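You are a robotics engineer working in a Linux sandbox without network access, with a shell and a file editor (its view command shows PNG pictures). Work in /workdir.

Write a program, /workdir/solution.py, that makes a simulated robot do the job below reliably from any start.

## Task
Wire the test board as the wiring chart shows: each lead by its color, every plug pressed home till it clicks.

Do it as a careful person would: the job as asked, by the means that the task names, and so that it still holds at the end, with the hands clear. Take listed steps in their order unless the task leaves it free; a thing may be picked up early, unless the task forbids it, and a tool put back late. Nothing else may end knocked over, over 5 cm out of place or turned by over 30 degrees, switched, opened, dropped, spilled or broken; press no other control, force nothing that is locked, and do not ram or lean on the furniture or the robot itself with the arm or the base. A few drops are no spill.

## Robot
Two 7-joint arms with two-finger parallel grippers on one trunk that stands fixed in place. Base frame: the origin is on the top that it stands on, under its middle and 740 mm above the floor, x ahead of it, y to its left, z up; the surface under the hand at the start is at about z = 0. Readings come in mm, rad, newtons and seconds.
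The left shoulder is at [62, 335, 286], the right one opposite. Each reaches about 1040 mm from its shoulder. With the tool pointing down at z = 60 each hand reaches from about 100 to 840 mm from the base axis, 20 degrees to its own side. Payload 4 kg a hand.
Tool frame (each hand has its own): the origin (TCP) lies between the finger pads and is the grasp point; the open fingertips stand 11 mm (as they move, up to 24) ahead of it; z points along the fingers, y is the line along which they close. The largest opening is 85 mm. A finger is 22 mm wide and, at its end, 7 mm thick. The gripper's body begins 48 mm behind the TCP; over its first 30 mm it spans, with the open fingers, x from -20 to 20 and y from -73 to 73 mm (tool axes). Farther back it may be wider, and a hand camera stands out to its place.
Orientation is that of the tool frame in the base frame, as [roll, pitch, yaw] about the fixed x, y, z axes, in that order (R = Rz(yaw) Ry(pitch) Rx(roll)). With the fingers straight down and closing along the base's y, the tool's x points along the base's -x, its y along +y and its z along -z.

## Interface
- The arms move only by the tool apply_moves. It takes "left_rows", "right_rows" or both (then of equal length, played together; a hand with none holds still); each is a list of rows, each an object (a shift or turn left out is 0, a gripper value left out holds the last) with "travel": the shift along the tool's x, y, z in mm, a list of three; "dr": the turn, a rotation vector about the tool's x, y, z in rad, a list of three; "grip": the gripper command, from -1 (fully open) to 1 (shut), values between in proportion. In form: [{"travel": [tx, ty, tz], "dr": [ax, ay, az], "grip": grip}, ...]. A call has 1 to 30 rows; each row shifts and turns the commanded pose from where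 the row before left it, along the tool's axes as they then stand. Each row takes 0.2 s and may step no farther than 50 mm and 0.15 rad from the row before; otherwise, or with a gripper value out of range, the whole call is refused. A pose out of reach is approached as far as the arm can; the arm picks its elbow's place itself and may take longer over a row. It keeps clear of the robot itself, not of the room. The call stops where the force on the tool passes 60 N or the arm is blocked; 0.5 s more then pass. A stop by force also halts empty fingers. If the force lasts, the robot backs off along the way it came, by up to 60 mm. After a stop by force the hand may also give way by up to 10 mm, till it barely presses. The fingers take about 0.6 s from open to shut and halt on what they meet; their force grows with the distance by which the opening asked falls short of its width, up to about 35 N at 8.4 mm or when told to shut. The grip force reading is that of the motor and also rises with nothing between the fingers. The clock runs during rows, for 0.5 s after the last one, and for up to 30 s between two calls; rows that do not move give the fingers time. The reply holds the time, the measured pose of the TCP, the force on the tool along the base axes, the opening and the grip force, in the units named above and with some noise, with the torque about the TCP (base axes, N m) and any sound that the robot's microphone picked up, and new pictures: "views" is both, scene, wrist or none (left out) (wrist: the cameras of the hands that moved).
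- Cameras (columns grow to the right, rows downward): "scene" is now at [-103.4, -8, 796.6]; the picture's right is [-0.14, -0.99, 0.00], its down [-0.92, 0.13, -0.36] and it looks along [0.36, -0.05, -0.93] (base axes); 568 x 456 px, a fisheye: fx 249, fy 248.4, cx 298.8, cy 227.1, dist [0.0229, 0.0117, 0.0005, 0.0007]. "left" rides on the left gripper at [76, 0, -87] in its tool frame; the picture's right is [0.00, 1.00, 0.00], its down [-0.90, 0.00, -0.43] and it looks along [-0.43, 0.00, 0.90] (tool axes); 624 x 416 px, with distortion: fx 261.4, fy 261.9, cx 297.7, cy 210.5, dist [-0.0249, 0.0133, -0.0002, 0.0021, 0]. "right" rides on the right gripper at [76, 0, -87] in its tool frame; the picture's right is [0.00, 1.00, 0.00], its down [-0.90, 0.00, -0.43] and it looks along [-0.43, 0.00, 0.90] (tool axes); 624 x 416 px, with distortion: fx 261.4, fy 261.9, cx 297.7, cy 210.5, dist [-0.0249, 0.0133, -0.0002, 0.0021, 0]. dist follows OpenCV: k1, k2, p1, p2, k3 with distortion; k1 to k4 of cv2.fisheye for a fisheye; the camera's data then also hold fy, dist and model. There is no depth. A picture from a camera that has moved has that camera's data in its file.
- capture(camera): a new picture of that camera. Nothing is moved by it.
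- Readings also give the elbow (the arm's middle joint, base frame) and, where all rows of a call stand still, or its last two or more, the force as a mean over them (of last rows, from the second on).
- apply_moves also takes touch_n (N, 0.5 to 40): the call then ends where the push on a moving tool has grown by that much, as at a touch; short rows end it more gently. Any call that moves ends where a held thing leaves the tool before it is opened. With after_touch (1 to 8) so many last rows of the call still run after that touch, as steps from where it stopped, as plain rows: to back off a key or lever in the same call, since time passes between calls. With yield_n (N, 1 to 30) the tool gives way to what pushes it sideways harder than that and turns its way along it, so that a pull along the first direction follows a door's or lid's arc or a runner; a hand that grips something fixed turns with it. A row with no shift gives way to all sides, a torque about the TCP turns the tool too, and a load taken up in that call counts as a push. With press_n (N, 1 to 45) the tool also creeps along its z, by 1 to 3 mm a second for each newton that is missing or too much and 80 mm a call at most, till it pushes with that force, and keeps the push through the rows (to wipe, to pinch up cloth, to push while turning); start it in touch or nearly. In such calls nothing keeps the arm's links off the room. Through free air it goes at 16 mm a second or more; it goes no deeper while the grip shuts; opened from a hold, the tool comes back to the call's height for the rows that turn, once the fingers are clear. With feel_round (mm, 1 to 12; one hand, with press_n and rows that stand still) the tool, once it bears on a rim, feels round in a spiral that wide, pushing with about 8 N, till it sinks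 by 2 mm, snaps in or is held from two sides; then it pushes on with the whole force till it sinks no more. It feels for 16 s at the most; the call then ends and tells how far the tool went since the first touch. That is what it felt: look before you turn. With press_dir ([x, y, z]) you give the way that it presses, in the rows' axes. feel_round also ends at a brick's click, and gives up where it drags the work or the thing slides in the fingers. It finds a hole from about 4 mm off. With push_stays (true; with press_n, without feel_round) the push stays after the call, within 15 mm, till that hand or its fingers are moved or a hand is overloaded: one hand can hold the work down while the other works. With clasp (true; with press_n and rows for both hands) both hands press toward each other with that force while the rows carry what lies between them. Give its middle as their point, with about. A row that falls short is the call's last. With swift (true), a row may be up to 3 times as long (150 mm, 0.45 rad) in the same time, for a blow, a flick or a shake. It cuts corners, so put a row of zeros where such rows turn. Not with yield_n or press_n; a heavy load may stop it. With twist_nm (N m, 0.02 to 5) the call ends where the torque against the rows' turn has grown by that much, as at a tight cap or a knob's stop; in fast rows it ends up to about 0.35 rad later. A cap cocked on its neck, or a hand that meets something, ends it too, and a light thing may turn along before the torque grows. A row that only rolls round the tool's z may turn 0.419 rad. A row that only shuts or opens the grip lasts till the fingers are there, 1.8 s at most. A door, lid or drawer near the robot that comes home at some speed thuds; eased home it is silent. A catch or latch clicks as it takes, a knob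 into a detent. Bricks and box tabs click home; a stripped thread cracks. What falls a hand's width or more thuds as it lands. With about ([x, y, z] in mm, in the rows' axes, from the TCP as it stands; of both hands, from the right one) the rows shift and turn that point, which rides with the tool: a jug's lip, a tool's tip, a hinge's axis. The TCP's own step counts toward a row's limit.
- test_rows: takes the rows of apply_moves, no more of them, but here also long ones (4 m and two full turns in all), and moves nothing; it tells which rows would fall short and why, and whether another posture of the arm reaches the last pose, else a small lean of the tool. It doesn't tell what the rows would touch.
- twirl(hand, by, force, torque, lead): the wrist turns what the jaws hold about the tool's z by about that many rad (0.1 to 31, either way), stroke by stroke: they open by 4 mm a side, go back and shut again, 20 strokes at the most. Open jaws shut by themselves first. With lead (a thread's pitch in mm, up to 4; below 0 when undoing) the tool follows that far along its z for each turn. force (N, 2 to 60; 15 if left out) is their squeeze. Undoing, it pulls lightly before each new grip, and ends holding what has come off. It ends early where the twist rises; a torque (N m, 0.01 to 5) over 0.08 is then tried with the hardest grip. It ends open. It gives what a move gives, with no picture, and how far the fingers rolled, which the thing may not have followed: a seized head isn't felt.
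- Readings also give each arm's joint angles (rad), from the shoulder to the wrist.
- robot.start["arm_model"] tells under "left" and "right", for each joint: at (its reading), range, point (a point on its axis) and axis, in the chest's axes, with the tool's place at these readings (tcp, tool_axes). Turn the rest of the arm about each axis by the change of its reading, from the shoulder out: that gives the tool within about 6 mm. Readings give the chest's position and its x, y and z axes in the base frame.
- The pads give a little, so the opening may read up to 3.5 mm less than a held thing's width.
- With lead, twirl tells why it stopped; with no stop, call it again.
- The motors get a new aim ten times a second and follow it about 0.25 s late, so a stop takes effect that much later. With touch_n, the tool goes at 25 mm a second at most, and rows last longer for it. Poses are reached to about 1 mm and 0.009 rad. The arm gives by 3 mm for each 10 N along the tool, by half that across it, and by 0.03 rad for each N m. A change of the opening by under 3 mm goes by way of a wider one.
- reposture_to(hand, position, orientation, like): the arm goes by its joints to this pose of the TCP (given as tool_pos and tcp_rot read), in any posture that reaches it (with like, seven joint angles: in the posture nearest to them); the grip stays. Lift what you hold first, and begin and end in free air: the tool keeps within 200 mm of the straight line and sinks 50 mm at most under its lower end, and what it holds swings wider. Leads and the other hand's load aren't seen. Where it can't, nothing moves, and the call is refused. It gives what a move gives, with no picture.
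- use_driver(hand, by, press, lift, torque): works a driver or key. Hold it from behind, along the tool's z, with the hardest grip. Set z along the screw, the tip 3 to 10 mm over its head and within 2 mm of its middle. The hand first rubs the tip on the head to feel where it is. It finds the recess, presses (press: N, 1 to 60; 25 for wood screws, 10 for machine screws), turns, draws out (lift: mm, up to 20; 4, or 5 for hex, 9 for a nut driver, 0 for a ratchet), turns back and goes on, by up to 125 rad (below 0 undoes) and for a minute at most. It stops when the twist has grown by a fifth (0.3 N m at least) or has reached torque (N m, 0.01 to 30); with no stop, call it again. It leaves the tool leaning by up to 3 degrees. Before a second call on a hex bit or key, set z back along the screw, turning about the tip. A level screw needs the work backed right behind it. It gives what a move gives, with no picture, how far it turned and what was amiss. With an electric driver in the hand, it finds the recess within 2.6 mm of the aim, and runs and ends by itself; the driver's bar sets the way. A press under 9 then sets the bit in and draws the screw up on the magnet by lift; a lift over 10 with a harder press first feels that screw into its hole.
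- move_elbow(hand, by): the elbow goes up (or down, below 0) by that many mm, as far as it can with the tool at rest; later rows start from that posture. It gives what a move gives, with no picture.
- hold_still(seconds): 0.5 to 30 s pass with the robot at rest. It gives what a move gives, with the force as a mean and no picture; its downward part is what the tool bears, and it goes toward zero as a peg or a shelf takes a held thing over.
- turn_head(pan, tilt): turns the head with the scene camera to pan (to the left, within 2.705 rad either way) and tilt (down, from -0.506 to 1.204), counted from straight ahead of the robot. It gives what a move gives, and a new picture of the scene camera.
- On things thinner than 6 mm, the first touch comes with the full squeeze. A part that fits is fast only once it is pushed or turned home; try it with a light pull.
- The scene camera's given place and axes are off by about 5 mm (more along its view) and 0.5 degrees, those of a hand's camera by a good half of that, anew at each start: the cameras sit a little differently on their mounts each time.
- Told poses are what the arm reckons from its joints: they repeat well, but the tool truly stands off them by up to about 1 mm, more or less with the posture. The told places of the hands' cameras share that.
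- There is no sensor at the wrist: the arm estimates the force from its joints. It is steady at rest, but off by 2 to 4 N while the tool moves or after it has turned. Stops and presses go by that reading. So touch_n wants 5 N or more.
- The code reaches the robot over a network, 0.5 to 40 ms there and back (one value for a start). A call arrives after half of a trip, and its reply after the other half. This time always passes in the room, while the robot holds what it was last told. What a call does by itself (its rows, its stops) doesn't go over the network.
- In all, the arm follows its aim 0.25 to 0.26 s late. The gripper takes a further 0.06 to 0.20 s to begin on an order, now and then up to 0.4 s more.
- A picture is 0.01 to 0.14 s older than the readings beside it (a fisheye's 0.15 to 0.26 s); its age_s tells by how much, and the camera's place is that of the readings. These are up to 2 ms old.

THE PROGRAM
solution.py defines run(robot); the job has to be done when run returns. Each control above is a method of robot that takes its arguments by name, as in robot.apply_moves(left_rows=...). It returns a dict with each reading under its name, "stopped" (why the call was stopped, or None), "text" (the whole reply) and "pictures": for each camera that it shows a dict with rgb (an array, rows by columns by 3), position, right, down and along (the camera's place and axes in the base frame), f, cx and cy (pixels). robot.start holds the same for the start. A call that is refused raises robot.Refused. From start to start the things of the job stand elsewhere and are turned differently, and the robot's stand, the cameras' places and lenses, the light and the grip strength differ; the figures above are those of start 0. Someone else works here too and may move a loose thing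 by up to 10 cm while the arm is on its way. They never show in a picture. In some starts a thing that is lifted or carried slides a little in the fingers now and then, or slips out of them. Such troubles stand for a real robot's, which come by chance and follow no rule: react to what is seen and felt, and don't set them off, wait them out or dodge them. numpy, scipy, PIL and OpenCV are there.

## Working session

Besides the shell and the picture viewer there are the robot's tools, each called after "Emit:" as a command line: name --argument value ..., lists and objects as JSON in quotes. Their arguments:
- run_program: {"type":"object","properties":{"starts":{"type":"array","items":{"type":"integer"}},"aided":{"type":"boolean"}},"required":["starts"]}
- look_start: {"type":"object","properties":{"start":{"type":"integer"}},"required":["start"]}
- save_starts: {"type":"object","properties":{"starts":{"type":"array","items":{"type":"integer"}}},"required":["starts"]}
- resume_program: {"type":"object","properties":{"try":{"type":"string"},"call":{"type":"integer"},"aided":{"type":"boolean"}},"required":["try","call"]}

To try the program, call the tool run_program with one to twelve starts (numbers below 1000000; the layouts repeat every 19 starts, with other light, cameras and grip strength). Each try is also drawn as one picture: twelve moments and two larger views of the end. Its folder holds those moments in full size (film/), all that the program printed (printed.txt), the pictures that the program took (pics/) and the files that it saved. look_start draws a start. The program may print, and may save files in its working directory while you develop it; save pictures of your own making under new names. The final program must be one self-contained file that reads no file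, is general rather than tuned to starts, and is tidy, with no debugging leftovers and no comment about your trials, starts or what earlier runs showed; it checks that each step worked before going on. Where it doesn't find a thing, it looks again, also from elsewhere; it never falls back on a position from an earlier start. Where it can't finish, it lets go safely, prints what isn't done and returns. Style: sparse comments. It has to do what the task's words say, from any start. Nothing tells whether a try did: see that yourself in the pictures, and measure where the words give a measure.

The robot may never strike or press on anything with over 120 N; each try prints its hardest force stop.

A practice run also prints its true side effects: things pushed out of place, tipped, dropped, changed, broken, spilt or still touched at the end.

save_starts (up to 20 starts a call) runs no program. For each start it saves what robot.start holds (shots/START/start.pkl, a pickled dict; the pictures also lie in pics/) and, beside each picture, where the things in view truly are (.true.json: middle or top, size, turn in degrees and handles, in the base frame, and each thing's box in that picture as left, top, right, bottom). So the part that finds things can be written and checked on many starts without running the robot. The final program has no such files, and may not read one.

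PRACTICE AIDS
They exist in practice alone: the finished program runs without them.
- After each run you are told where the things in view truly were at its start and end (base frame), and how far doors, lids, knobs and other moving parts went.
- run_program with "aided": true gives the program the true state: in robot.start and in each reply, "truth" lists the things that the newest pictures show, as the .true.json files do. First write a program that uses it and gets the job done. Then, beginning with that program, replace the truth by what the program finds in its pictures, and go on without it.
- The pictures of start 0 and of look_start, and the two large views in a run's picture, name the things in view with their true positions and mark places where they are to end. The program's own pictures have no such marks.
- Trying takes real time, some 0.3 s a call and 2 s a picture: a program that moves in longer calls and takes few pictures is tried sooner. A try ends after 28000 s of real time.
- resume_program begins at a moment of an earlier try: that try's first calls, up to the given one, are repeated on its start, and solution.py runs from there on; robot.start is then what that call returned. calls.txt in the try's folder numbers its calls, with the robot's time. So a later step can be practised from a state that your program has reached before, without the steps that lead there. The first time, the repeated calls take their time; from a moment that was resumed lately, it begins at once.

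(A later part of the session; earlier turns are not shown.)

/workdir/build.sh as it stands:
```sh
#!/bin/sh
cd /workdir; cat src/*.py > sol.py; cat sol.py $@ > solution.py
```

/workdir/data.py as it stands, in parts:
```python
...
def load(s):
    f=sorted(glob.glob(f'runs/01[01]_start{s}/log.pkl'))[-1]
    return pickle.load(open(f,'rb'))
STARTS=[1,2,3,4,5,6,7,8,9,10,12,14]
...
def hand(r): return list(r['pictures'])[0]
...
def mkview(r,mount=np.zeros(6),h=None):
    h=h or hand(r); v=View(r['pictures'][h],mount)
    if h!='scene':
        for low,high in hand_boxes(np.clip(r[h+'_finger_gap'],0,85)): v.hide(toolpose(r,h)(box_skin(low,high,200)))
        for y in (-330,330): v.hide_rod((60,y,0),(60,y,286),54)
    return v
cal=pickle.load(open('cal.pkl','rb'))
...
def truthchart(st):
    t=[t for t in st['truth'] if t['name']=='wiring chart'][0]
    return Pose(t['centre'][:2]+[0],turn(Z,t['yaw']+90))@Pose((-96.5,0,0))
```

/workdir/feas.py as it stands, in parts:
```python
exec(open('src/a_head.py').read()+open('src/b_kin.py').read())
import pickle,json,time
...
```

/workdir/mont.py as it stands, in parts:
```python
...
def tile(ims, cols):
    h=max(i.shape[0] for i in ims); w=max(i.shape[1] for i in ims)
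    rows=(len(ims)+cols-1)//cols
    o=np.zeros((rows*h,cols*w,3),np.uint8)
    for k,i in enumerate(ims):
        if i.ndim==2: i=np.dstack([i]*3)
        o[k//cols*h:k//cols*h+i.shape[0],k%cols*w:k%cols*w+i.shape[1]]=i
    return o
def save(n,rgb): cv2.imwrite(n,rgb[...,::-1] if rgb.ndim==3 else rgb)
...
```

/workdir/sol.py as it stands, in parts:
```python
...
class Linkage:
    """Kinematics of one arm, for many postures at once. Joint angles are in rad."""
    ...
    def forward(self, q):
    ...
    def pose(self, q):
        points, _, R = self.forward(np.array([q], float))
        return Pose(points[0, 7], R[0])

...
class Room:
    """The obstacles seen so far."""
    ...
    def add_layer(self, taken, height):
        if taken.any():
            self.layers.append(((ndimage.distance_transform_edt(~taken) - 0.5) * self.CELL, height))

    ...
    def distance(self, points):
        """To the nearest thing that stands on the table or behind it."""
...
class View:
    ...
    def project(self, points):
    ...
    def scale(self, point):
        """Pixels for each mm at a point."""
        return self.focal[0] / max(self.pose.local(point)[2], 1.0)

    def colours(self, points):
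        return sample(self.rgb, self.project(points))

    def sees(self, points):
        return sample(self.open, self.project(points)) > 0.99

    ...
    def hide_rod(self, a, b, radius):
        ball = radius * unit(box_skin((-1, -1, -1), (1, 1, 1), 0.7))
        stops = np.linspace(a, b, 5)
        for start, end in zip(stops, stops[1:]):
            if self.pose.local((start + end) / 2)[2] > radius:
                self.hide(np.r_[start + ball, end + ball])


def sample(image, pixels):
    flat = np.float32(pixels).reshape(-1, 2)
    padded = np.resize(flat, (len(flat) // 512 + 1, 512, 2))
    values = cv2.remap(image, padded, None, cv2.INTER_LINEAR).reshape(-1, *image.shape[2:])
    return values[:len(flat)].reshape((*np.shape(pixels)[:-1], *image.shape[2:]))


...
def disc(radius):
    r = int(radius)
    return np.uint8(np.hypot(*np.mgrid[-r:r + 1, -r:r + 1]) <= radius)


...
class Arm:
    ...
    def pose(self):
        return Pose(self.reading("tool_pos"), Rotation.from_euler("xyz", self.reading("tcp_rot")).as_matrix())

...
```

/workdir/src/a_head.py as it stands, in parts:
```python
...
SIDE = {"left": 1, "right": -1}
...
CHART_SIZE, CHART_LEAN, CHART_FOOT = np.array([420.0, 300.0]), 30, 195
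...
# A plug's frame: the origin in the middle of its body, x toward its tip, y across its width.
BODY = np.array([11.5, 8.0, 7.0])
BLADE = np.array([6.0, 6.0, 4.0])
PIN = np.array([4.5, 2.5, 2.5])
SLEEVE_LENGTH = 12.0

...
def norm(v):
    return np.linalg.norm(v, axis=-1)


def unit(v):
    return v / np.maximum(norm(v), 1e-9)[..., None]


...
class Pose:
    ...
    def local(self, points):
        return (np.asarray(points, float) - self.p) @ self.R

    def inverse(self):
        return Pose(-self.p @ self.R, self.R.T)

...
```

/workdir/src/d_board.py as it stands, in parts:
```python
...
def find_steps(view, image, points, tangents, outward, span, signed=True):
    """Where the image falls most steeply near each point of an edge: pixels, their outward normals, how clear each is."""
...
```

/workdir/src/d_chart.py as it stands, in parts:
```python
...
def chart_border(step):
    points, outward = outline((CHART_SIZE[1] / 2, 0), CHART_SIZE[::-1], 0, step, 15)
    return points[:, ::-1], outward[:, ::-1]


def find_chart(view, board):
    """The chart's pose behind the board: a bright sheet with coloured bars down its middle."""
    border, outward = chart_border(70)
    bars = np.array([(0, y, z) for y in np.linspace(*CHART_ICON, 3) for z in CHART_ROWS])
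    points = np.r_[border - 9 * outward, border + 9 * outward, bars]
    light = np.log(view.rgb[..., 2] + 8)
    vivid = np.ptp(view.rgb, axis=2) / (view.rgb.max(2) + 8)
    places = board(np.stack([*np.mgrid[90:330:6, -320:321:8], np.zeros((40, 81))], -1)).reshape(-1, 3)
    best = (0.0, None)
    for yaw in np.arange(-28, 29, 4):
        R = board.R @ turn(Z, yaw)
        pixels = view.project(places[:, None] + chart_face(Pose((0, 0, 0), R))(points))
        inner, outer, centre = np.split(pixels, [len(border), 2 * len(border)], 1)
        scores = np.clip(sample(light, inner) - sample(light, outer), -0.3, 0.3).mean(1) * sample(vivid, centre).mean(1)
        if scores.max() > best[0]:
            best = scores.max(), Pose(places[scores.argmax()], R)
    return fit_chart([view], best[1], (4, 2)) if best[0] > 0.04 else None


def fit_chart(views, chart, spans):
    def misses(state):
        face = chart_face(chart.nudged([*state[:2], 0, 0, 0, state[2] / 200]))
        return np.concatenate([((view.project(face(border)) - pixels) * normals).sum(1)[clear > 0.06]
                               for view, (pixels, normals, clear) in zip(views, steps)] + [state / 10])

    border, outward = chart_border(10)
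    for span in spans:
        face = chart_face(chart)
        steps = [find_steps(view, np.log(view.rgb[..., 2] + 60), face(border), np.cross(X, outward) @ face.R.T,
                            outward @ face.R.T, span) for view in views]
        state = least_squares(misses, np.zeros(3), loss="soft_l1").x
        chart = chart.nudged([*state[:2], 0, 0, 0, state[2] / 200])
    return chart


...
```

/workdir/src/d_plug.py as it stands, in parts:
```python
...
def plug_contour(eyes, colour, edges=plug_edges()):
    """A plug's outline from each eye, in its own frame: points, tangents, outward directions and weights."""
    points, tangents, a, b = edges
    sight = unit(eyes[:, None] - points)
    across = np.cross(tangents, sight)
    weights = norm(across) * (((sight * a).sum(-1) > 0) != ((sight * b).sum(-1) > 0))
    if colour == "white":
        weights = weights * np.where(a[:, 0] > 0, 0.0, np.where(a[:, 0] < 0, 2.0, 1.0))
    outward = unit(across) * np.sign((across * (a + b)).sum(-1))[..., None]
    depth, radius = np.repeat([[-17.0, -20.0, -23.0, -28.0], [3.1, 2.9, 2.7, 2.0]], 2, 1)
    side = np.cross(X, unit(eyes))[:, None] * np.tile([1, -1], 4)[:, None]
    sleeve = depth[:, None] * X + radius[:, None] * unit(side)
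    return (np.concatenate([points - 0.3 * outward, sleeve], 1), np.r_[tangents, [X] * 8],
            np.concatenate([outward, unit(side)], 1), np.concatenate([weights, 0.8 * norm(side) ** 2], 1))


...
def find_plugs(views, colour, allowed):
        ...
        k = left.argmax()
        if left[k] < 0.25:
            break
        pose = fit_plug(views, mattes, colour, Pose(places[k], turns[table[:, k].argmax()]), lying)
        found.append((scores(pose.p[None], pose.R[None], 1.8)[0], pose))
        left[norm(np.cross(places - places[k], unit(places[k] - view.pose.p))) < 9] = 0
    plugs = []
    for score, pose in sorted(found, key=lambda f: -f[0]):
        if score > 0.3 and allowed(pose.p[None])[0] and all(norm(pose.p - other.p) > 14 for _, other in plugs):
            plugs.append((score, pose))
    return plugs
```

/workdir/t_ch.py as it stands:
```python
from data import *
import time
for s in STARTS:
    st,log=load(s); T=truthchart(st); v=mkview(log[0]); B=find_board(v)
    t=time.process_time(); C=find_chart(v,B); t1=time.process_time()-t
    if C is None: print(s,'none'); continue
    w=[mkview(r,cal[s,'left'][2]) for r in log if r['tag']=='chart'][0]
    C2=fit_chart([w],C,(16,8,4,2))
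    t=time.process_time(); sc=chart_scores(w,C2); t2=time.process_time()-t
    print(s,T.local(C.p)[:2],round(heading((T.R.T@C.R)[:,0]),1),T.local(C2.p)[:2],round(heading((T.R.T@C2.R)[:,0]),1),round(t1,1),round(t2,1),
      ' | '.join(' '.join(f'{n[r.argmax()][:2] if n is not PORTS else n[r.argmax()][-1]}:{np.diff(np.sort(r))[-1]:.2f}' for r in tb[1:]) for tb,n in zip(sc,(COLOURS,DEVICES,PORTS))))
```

View /workdir/v/a.png

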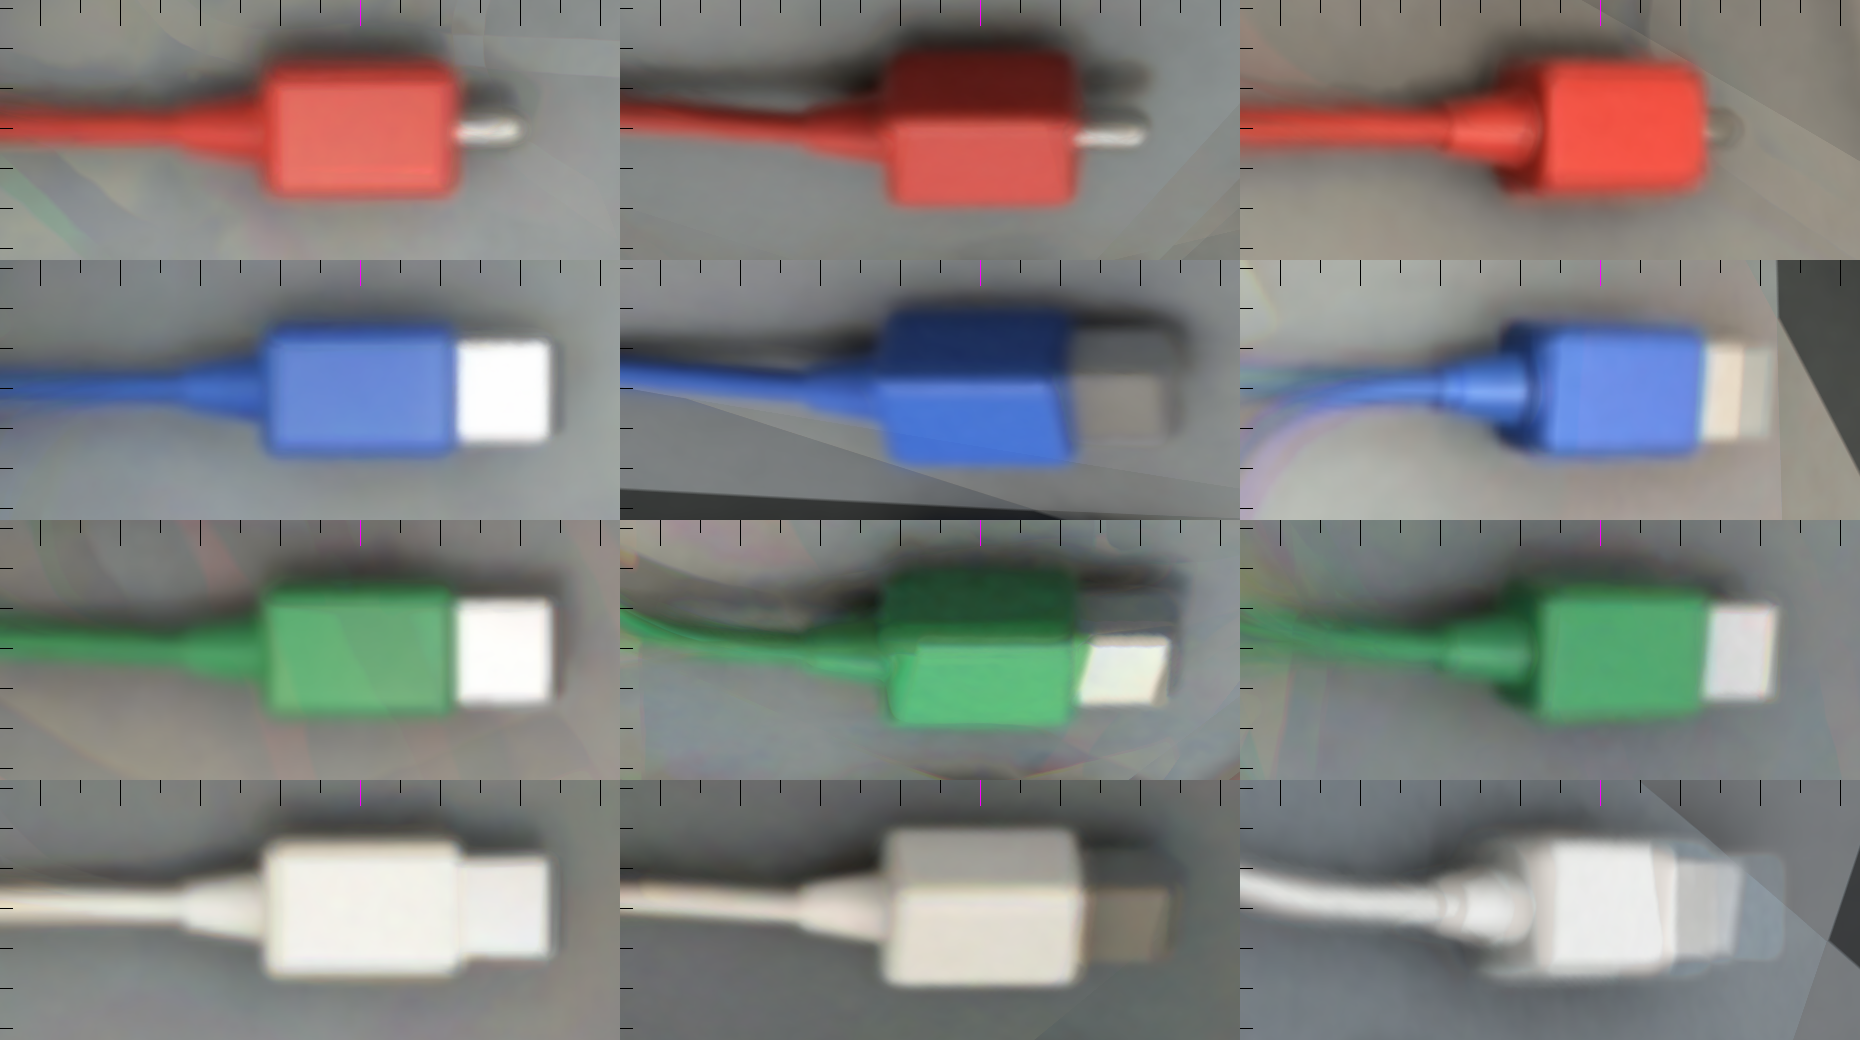

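```bash
cd /workdir && python - <<'E'
def sub(f,a,b):
    s=open(f).read(); assert a in s,(f,a); open(f,'w').write(s.replace(a,b))
sub('src/a_head.py','BODY = np.array([11.5,','BODY = np.array([12.0,')
sub('src/a_head.py','SLEEVE_LENGTH = 12.0','SLEEVE_LENGTH = 11.0')
sub('src/d_plug.py','[[-17.0, -20.0, -23.0, -28.0], [3.1, 2.9, 2.7, 2.0]]','[[-17.0, -19.5, -22.0, -27.0], [3.4, 3.0, 2.6, 2.0]]')
sub('src/d_plug.py','points - 0.3 * outward','points - 0.4 * (abs(outward).sum(-1, keepdims=True) - 1) * 3 * outward')
sub('src/d_plug.py','0.4 * (abs(outward).sum(-1, keepdims=True) - 1) * 3 * outward','rounding * outward')
sub('src/d_plug.py','    depth, radius = np.repeat','    rounding = 1.3 * (abs(outward).sum(-1, keepdims=True) - 1)\n    depth, radius = np.repeat')
sub('src/d_plug.py','''        if score > 0.3 and allowed(pose.p[None])[0] and all(norm(pose.p - other.p) > 14 for _, other in plugs):''','''        sight = unit(pose.p - view.pose.p)
        if score > 0.3 and allowed(pose.p[None])[0] and all(norm(np.cross(pose.p - other.p, sight)) > 13 for _, other in plugs):''')
sub('src/d_chart.py','''        steps = [find_steps(view, np.log(view.rgb[..., 2] + 60), face(border), np.cross(X, outward) @ face.R.T,
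                            outward @ face.R.T, span) for view in views]
''','''        pixels, normals, clear = find_steps(view, blank, face(border), np.cross(X, outward) @ face.R.T, outward @ face.R.T, span)
''')
sub('src/d_chart.py','''        return np.concatenate([((view.project(face(border)) - pixels) * normals).sum(1)[clear > 0.06]
                               for view, (pixels, normals, clear) in zip(views, steps)] + [state / 10])
''','''        return np.r_[((view.project(face(border)) - pixels) * normals).sum(1)[clear > 0.06], state / 10]
''')
sub('src/d_chart.py','''    border, outward = chart_border(10)
''','''    border, outward = chart_border(10)
    blank = cv2.morphologyEx(np.log(view.rgb[..., 2] + 60), cv2.MORPH_CLOSE, disc(1 + 6 * view.scale(chart.p)))
''')
sub('src/d_chart.py','def fit_chart(views,','def fit_chart(view,')
sub('src/d_chart.py','fit_chart([view],','fit_chart(view,')
sub('t_ch.py','C2=fit_chart([w],C,(16,8,4,2))','C=Pose(*cal[s,"left"][:2])@B.inverse()@C; C2=fit_chart(w,C,(12,8,4,2))')
E
cat > ed.py <<'E'
def sub(f,a,b):
    f=f if '/' in f or f.endswith('.py') else __import__('glob').glob(f'/workdir/src/*_{f}.py')[0]
    s=open(f).read(); assert s.count(a)==1,(f,s.count(a),a); open(f,'w').write(s.replace(a,b))
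def span(f,a,b,new):
    f=f if '/' in f or f.endswith('.py') else __import__('glob').glob(f'/workdir/src/*_{f}.py')[0]
    s=open(f).read(); i=s.index(a); j=s.index(b,i) if b else len(s); open(f,'w').write(s[:i]+new+s[j:])
E
cat >> src/d_board.py <<'E'


def oddities(view, room):
    """Pixels that are much brighter than the table, and pixels that differ from it in any way."""
    shades = np.log(cv2.blur(view.rgb, (3, 3)) + 20)
    rows, columns = np.indices(view.open.shape) / 300 - 0.9
    terms = np.stack([rows ** i * columns ** j for i in range(3) for j in range(3 - i)], -1).astype(np.float32)
    spots = Room.grid()[::3, ::3].reshape(-1, 3)
    spots = spots[(abs(room.board.local(spots)[:, :2] + (60, 0)) < (260, 560)).all(1)]
    pixels = view.project(spots[view.sees(spots) & (room.distance(spots) > 25)])
    seen, at = sample(shades, pixels), sample(terms, pixels)
    table = np.ptp(seen, axis=1) < 0.25
    if table.sum() < 100:
        return np.ones((2, *view.open.shape), np.float32)
    level = np.median(seen[table], 0)
    slope = np.zeros((terms.shape[2], 3))
    for _ in range(4):
        off = seen - level - at @ slope
        table = (np.ptp(off, axis=1) < 0.1) & (abs(off[:, 0]) < 0.3)
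        slope = np.linalg.solve(at[table].T @ at[table] + 0.02 * len(at) * np.eye(len(slope)), at[table].T @ (seen - level)[table])
    off = shades - level - terms @ slope
    bright = (off[..., 0] > 0.27) & (np.ptp(off, axis=2) < 0.3)
    return np.float32([bright, bright | (np.ptp(off, axis=2) > 0.13) | (off[..., 0] < -0.55)])


def map_obstacles(views, room):
    """Adds to the room whatever all views agree on; leads are too thin to count."""
    masks = [oddities(view, room) for view in views]

    def agreed(kind, z):
        grid = Room.grid(z)
        votes = [(sample(mask[kind], view.project(grid)) > 0.5, view.sees(grid)) for view, mask in zip(views, masks)]
        filled = [cv2.morphologyEx(np.uint8(odd), cv2.MORPH_CLOSE, disc(1.5 if kind else 6)) > 0 for odd, _ in votes]
        return np.all([odd | ~seen for odd, (_, seen) in zip(filled, votes)], 0) & np.any([seen for _, seen in votes], 0)

    known = room.distance(Room.grid()) < 14
    for taken, width, height in ((agreed(0, 0), 11, Room.TALL), (agreed(1, 5) & agreed(1, 22), 3, 42)):
        room.add_layer(cv2.morphologyEx(np.uint8(taken & ~known), cv2.MORPH_OPEN, disc(width)) > 0, height)
E
./build.sh; python t_ch.py; cat > t_map.py <<'E'
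from data import *
import time
ims=[]
def mkroom(s):
    st,log=load(s); room=Room(); room.chart=truthchart(st); room.board=Pose(*cal[s,'left'][:2]); room.wall=room.chart.p[0]+CHART_FOOT+20
    vs=[]
    for r in log:
        if r['tag'] in('scene','park','side'):
            v=mkview(r,cal[s,hand(r)][2] if hand(r)!='scene' else np.zeros(6)); vs.append(v)
            for h in SIDE:
                if h!=hand(r):
                    P=Linkage(st,h).forward(np.array([r[h+'_joint angles']]))[0][0]
                    for a,b,rad in ((P[1],P[3],58),(P[3],P[5],58),(P[5],P[7],80),(P[1]*(1,1,0),P[1],54)): v.hide_rod(a,b,rad)
    map_obstacles(vs,room)
    return st,log,room,vs
if __name__=='__main__':
  for s in STARTS:
    t=time.process_time(); st,log,room,vs=mkroom(s); t=time.process_time()-t
    g=Room.grid(); o=np.zeros((*g.shape[:2],3),np.uint8)
    for v in vs[1:]+vs[:1]: k=v.sees(g); o[k]=v.colours(g)[k]
    for plan,h in room.layers: o[(plan<0)&(cv2.erode(np.uint8(plan<0),disc(1))==0)]=(255,0,0) if h>100 else (255,0,255)
    ims.append(o[::-1,::-1])
  print(t); save('v/a.png',tile(ims,4))
E
python t_map.py
```

```text
1 [1.91 2.09] -0.8 [ 0.74 -0.21] -0.7 0.3 0.5 ye:2.30 gr:1.23 bl:1.92 wh:0.84 | LE:0.40 RI:0.30 IN:0.32 BU:0.27 | 2:0.19 3:0.11 5:0.10 8:0.04
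2 [ 6.57 -1.55] -0.1 [-0.07 -2.13] 0.1 0.2 0.5 ye:2.40 gr:1.22 bl:1.90 wh:0.87 | LE:0.41 RI:0.30 IN:0.33 BU:0.27 | 2:0.20 3:0.12 5:0.10 8:0.05
3 [ 7.27 -1.11] -1.5 [-1.59 -0.6 ] -0.2 0.3 0.5 ye:2.46 gr:1.25 bl:1.95 wh:0.89 | LE:0.40 RI:0.25 IN:0.28 BU:0.24 | 2:0.15 3:0.12 5:0.06 8:0.03
4 [ 4.51 -7.26] 0.4 [-1.65 -1.18] 0.3 0.3 0.5 ye:2.52 gr:1.27 bl:1.97 wh:0.87 | LE:0.41 RI:0.27 IN:0.31 BU:0.26 | 2:0.19 3:0.10 5:0.08 8:0.03
5 [9.96 3.86] 0.2 [-1.04  3.12] -0.8 0.3 0.5 ye:2.23 gr:1.21 bl:1.81 wh:0.90 | LE:0.37 RI:0.27 IN:0.30 BU:0.24 | 2:0.17 3:0.11 5:0.07 8:0.04
6 [8.05 4.55] -1.6 [0.12 2.51] 0.0 0.2 0.5 ye:2.28 gr:1.18 bl:1.89 wh:0.89 | LE:0.42 RI:0.31 IN:0.32 BU:0.26 | 2:0.19 3:0.11 5:0.12 8:0.05
7 [ 5.14 -0.02] 0.1 [-1.37 -0.56] 0.3 0.3 0.5 ye:2.48 gr:1.23 bl:1.92 wh:0.85 | LE:0.41 RI:0.32 IN:0.33 BU:0.28 | 2:0.19 3:0.12 5:0.09 8:0.07
8 [1.43 3.  ] 1.8 [-2.96 -0.47] 0.2 0.2 0.5 ye:2.32 gr:1.20 bl:1.94 wh:0.91 | LE:0.39 RI:0.23 IN:0.25 BU:0.24 | 2:0.13 3:0.12 5:0.04 8:0.03
9 [ 6.9  -0.08] -0.9 [-0.78  0.03] 0.1 0.2 0.5 ye:2.35 gr:1.20 bl:1.85 wh:0.87 | LE:0.41 RI:0.30 IN:0.30 BU:0.26 | 2:0.19 3:0.12 5:0.09 8:0.04
10 [ 9.29 -0.89] 0.7 [ 0.7  -0.18] -0.3 0.2 0.5 ye:2.38 gr:1.29 bl:1.97 wh:0.94 | LE:0.40 RI:0.29 IN:0.33 BU:0.27 | 2:0.19 3:0.11 5:0.10 8:0.05
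12 [7.34 2.24] 0.0 [ 0.76 -1.09] -0.7 0.2 0.6 ye:2.38 gr:1.22 bl:1.91 wh:0.87 | LE:0.39 RI:0.29 IN:0.32 BU:0.26 | 2:0.18 3:0.10 5:0.10 8:0.05
14 [ 6.99 -0.69] -0.0 [1.83 1.85] 0.1 0.2 0.6 ye:2.44 gr:1.24 bl:1.92 wh:0.87 | LE:0.41 RI:0.31 IN:0.30 BU:0.27 | 2:0.19 3:0.11 5:0.12 8:0.06
0.7728267520000003
```

View /workdir/v/a.png

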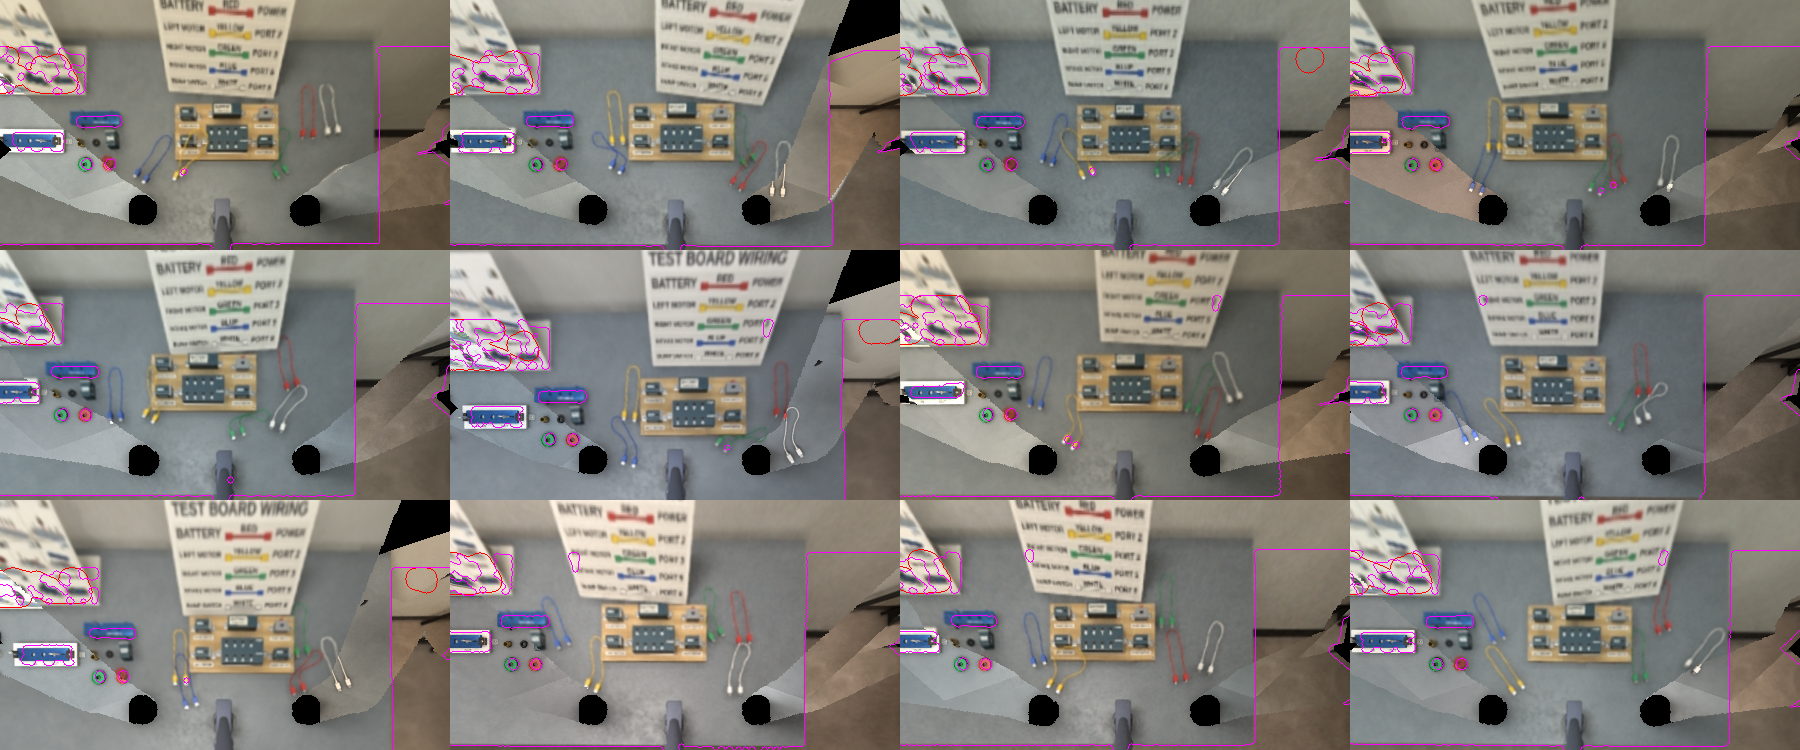

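```bash
cd /workdir && python - <<'E'
from ed import *
span('board','    bright = (off[..., 0] > 0.27)',None,'''    bright = (off[..., 0] > 0.25) & (np.ptp(off, axis=2) < 0.3)
    return np.float32([bright, bright | (np.ptp(off, axis=2) > 0.11) | (off[..., 0] < -0.35)])


def map_obstacles(views, room, plugs):
    """Adds to the room the tall sheets and the low things that most views agree on; cables are too thin to count."""
    masks = [oddities(view, room) for view in views]
    known = room.distance(Room.grid()) < 14
    for place in plugs:
        known |= norm(Room.grid(place[2]) - place) < 38
    for kind, (z, gaps, width, height) in enumerate(((0, 6, 11, Room.TALL), (20, 2, 3.5, 40))):
        grid = Room.grid(z)
        odd = [cv2.morphologyEx(sample(mask[kind], view.project(grid)), cv2.MORPH_CLOSE, disc(gaps))
               for view, mask in zip(views, masks)]
        seen = np.array([view.sees(grid) for view in views])
        taken = ((odd * seen).sum(0) > 0.72 * seen.sum(0)) & ~known
        room.add_layer(cv2.dilate(cv2.erode(np.uint8(taken), disc(width)), disc(1.3 * width)) > 0, height)
''')
sub('t_map.py','map_obstacles(vs,room)','map_obstacles(vs,room,[])')
E
./build.sh; python t_map.py
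```

```text
0.715182801000001
```

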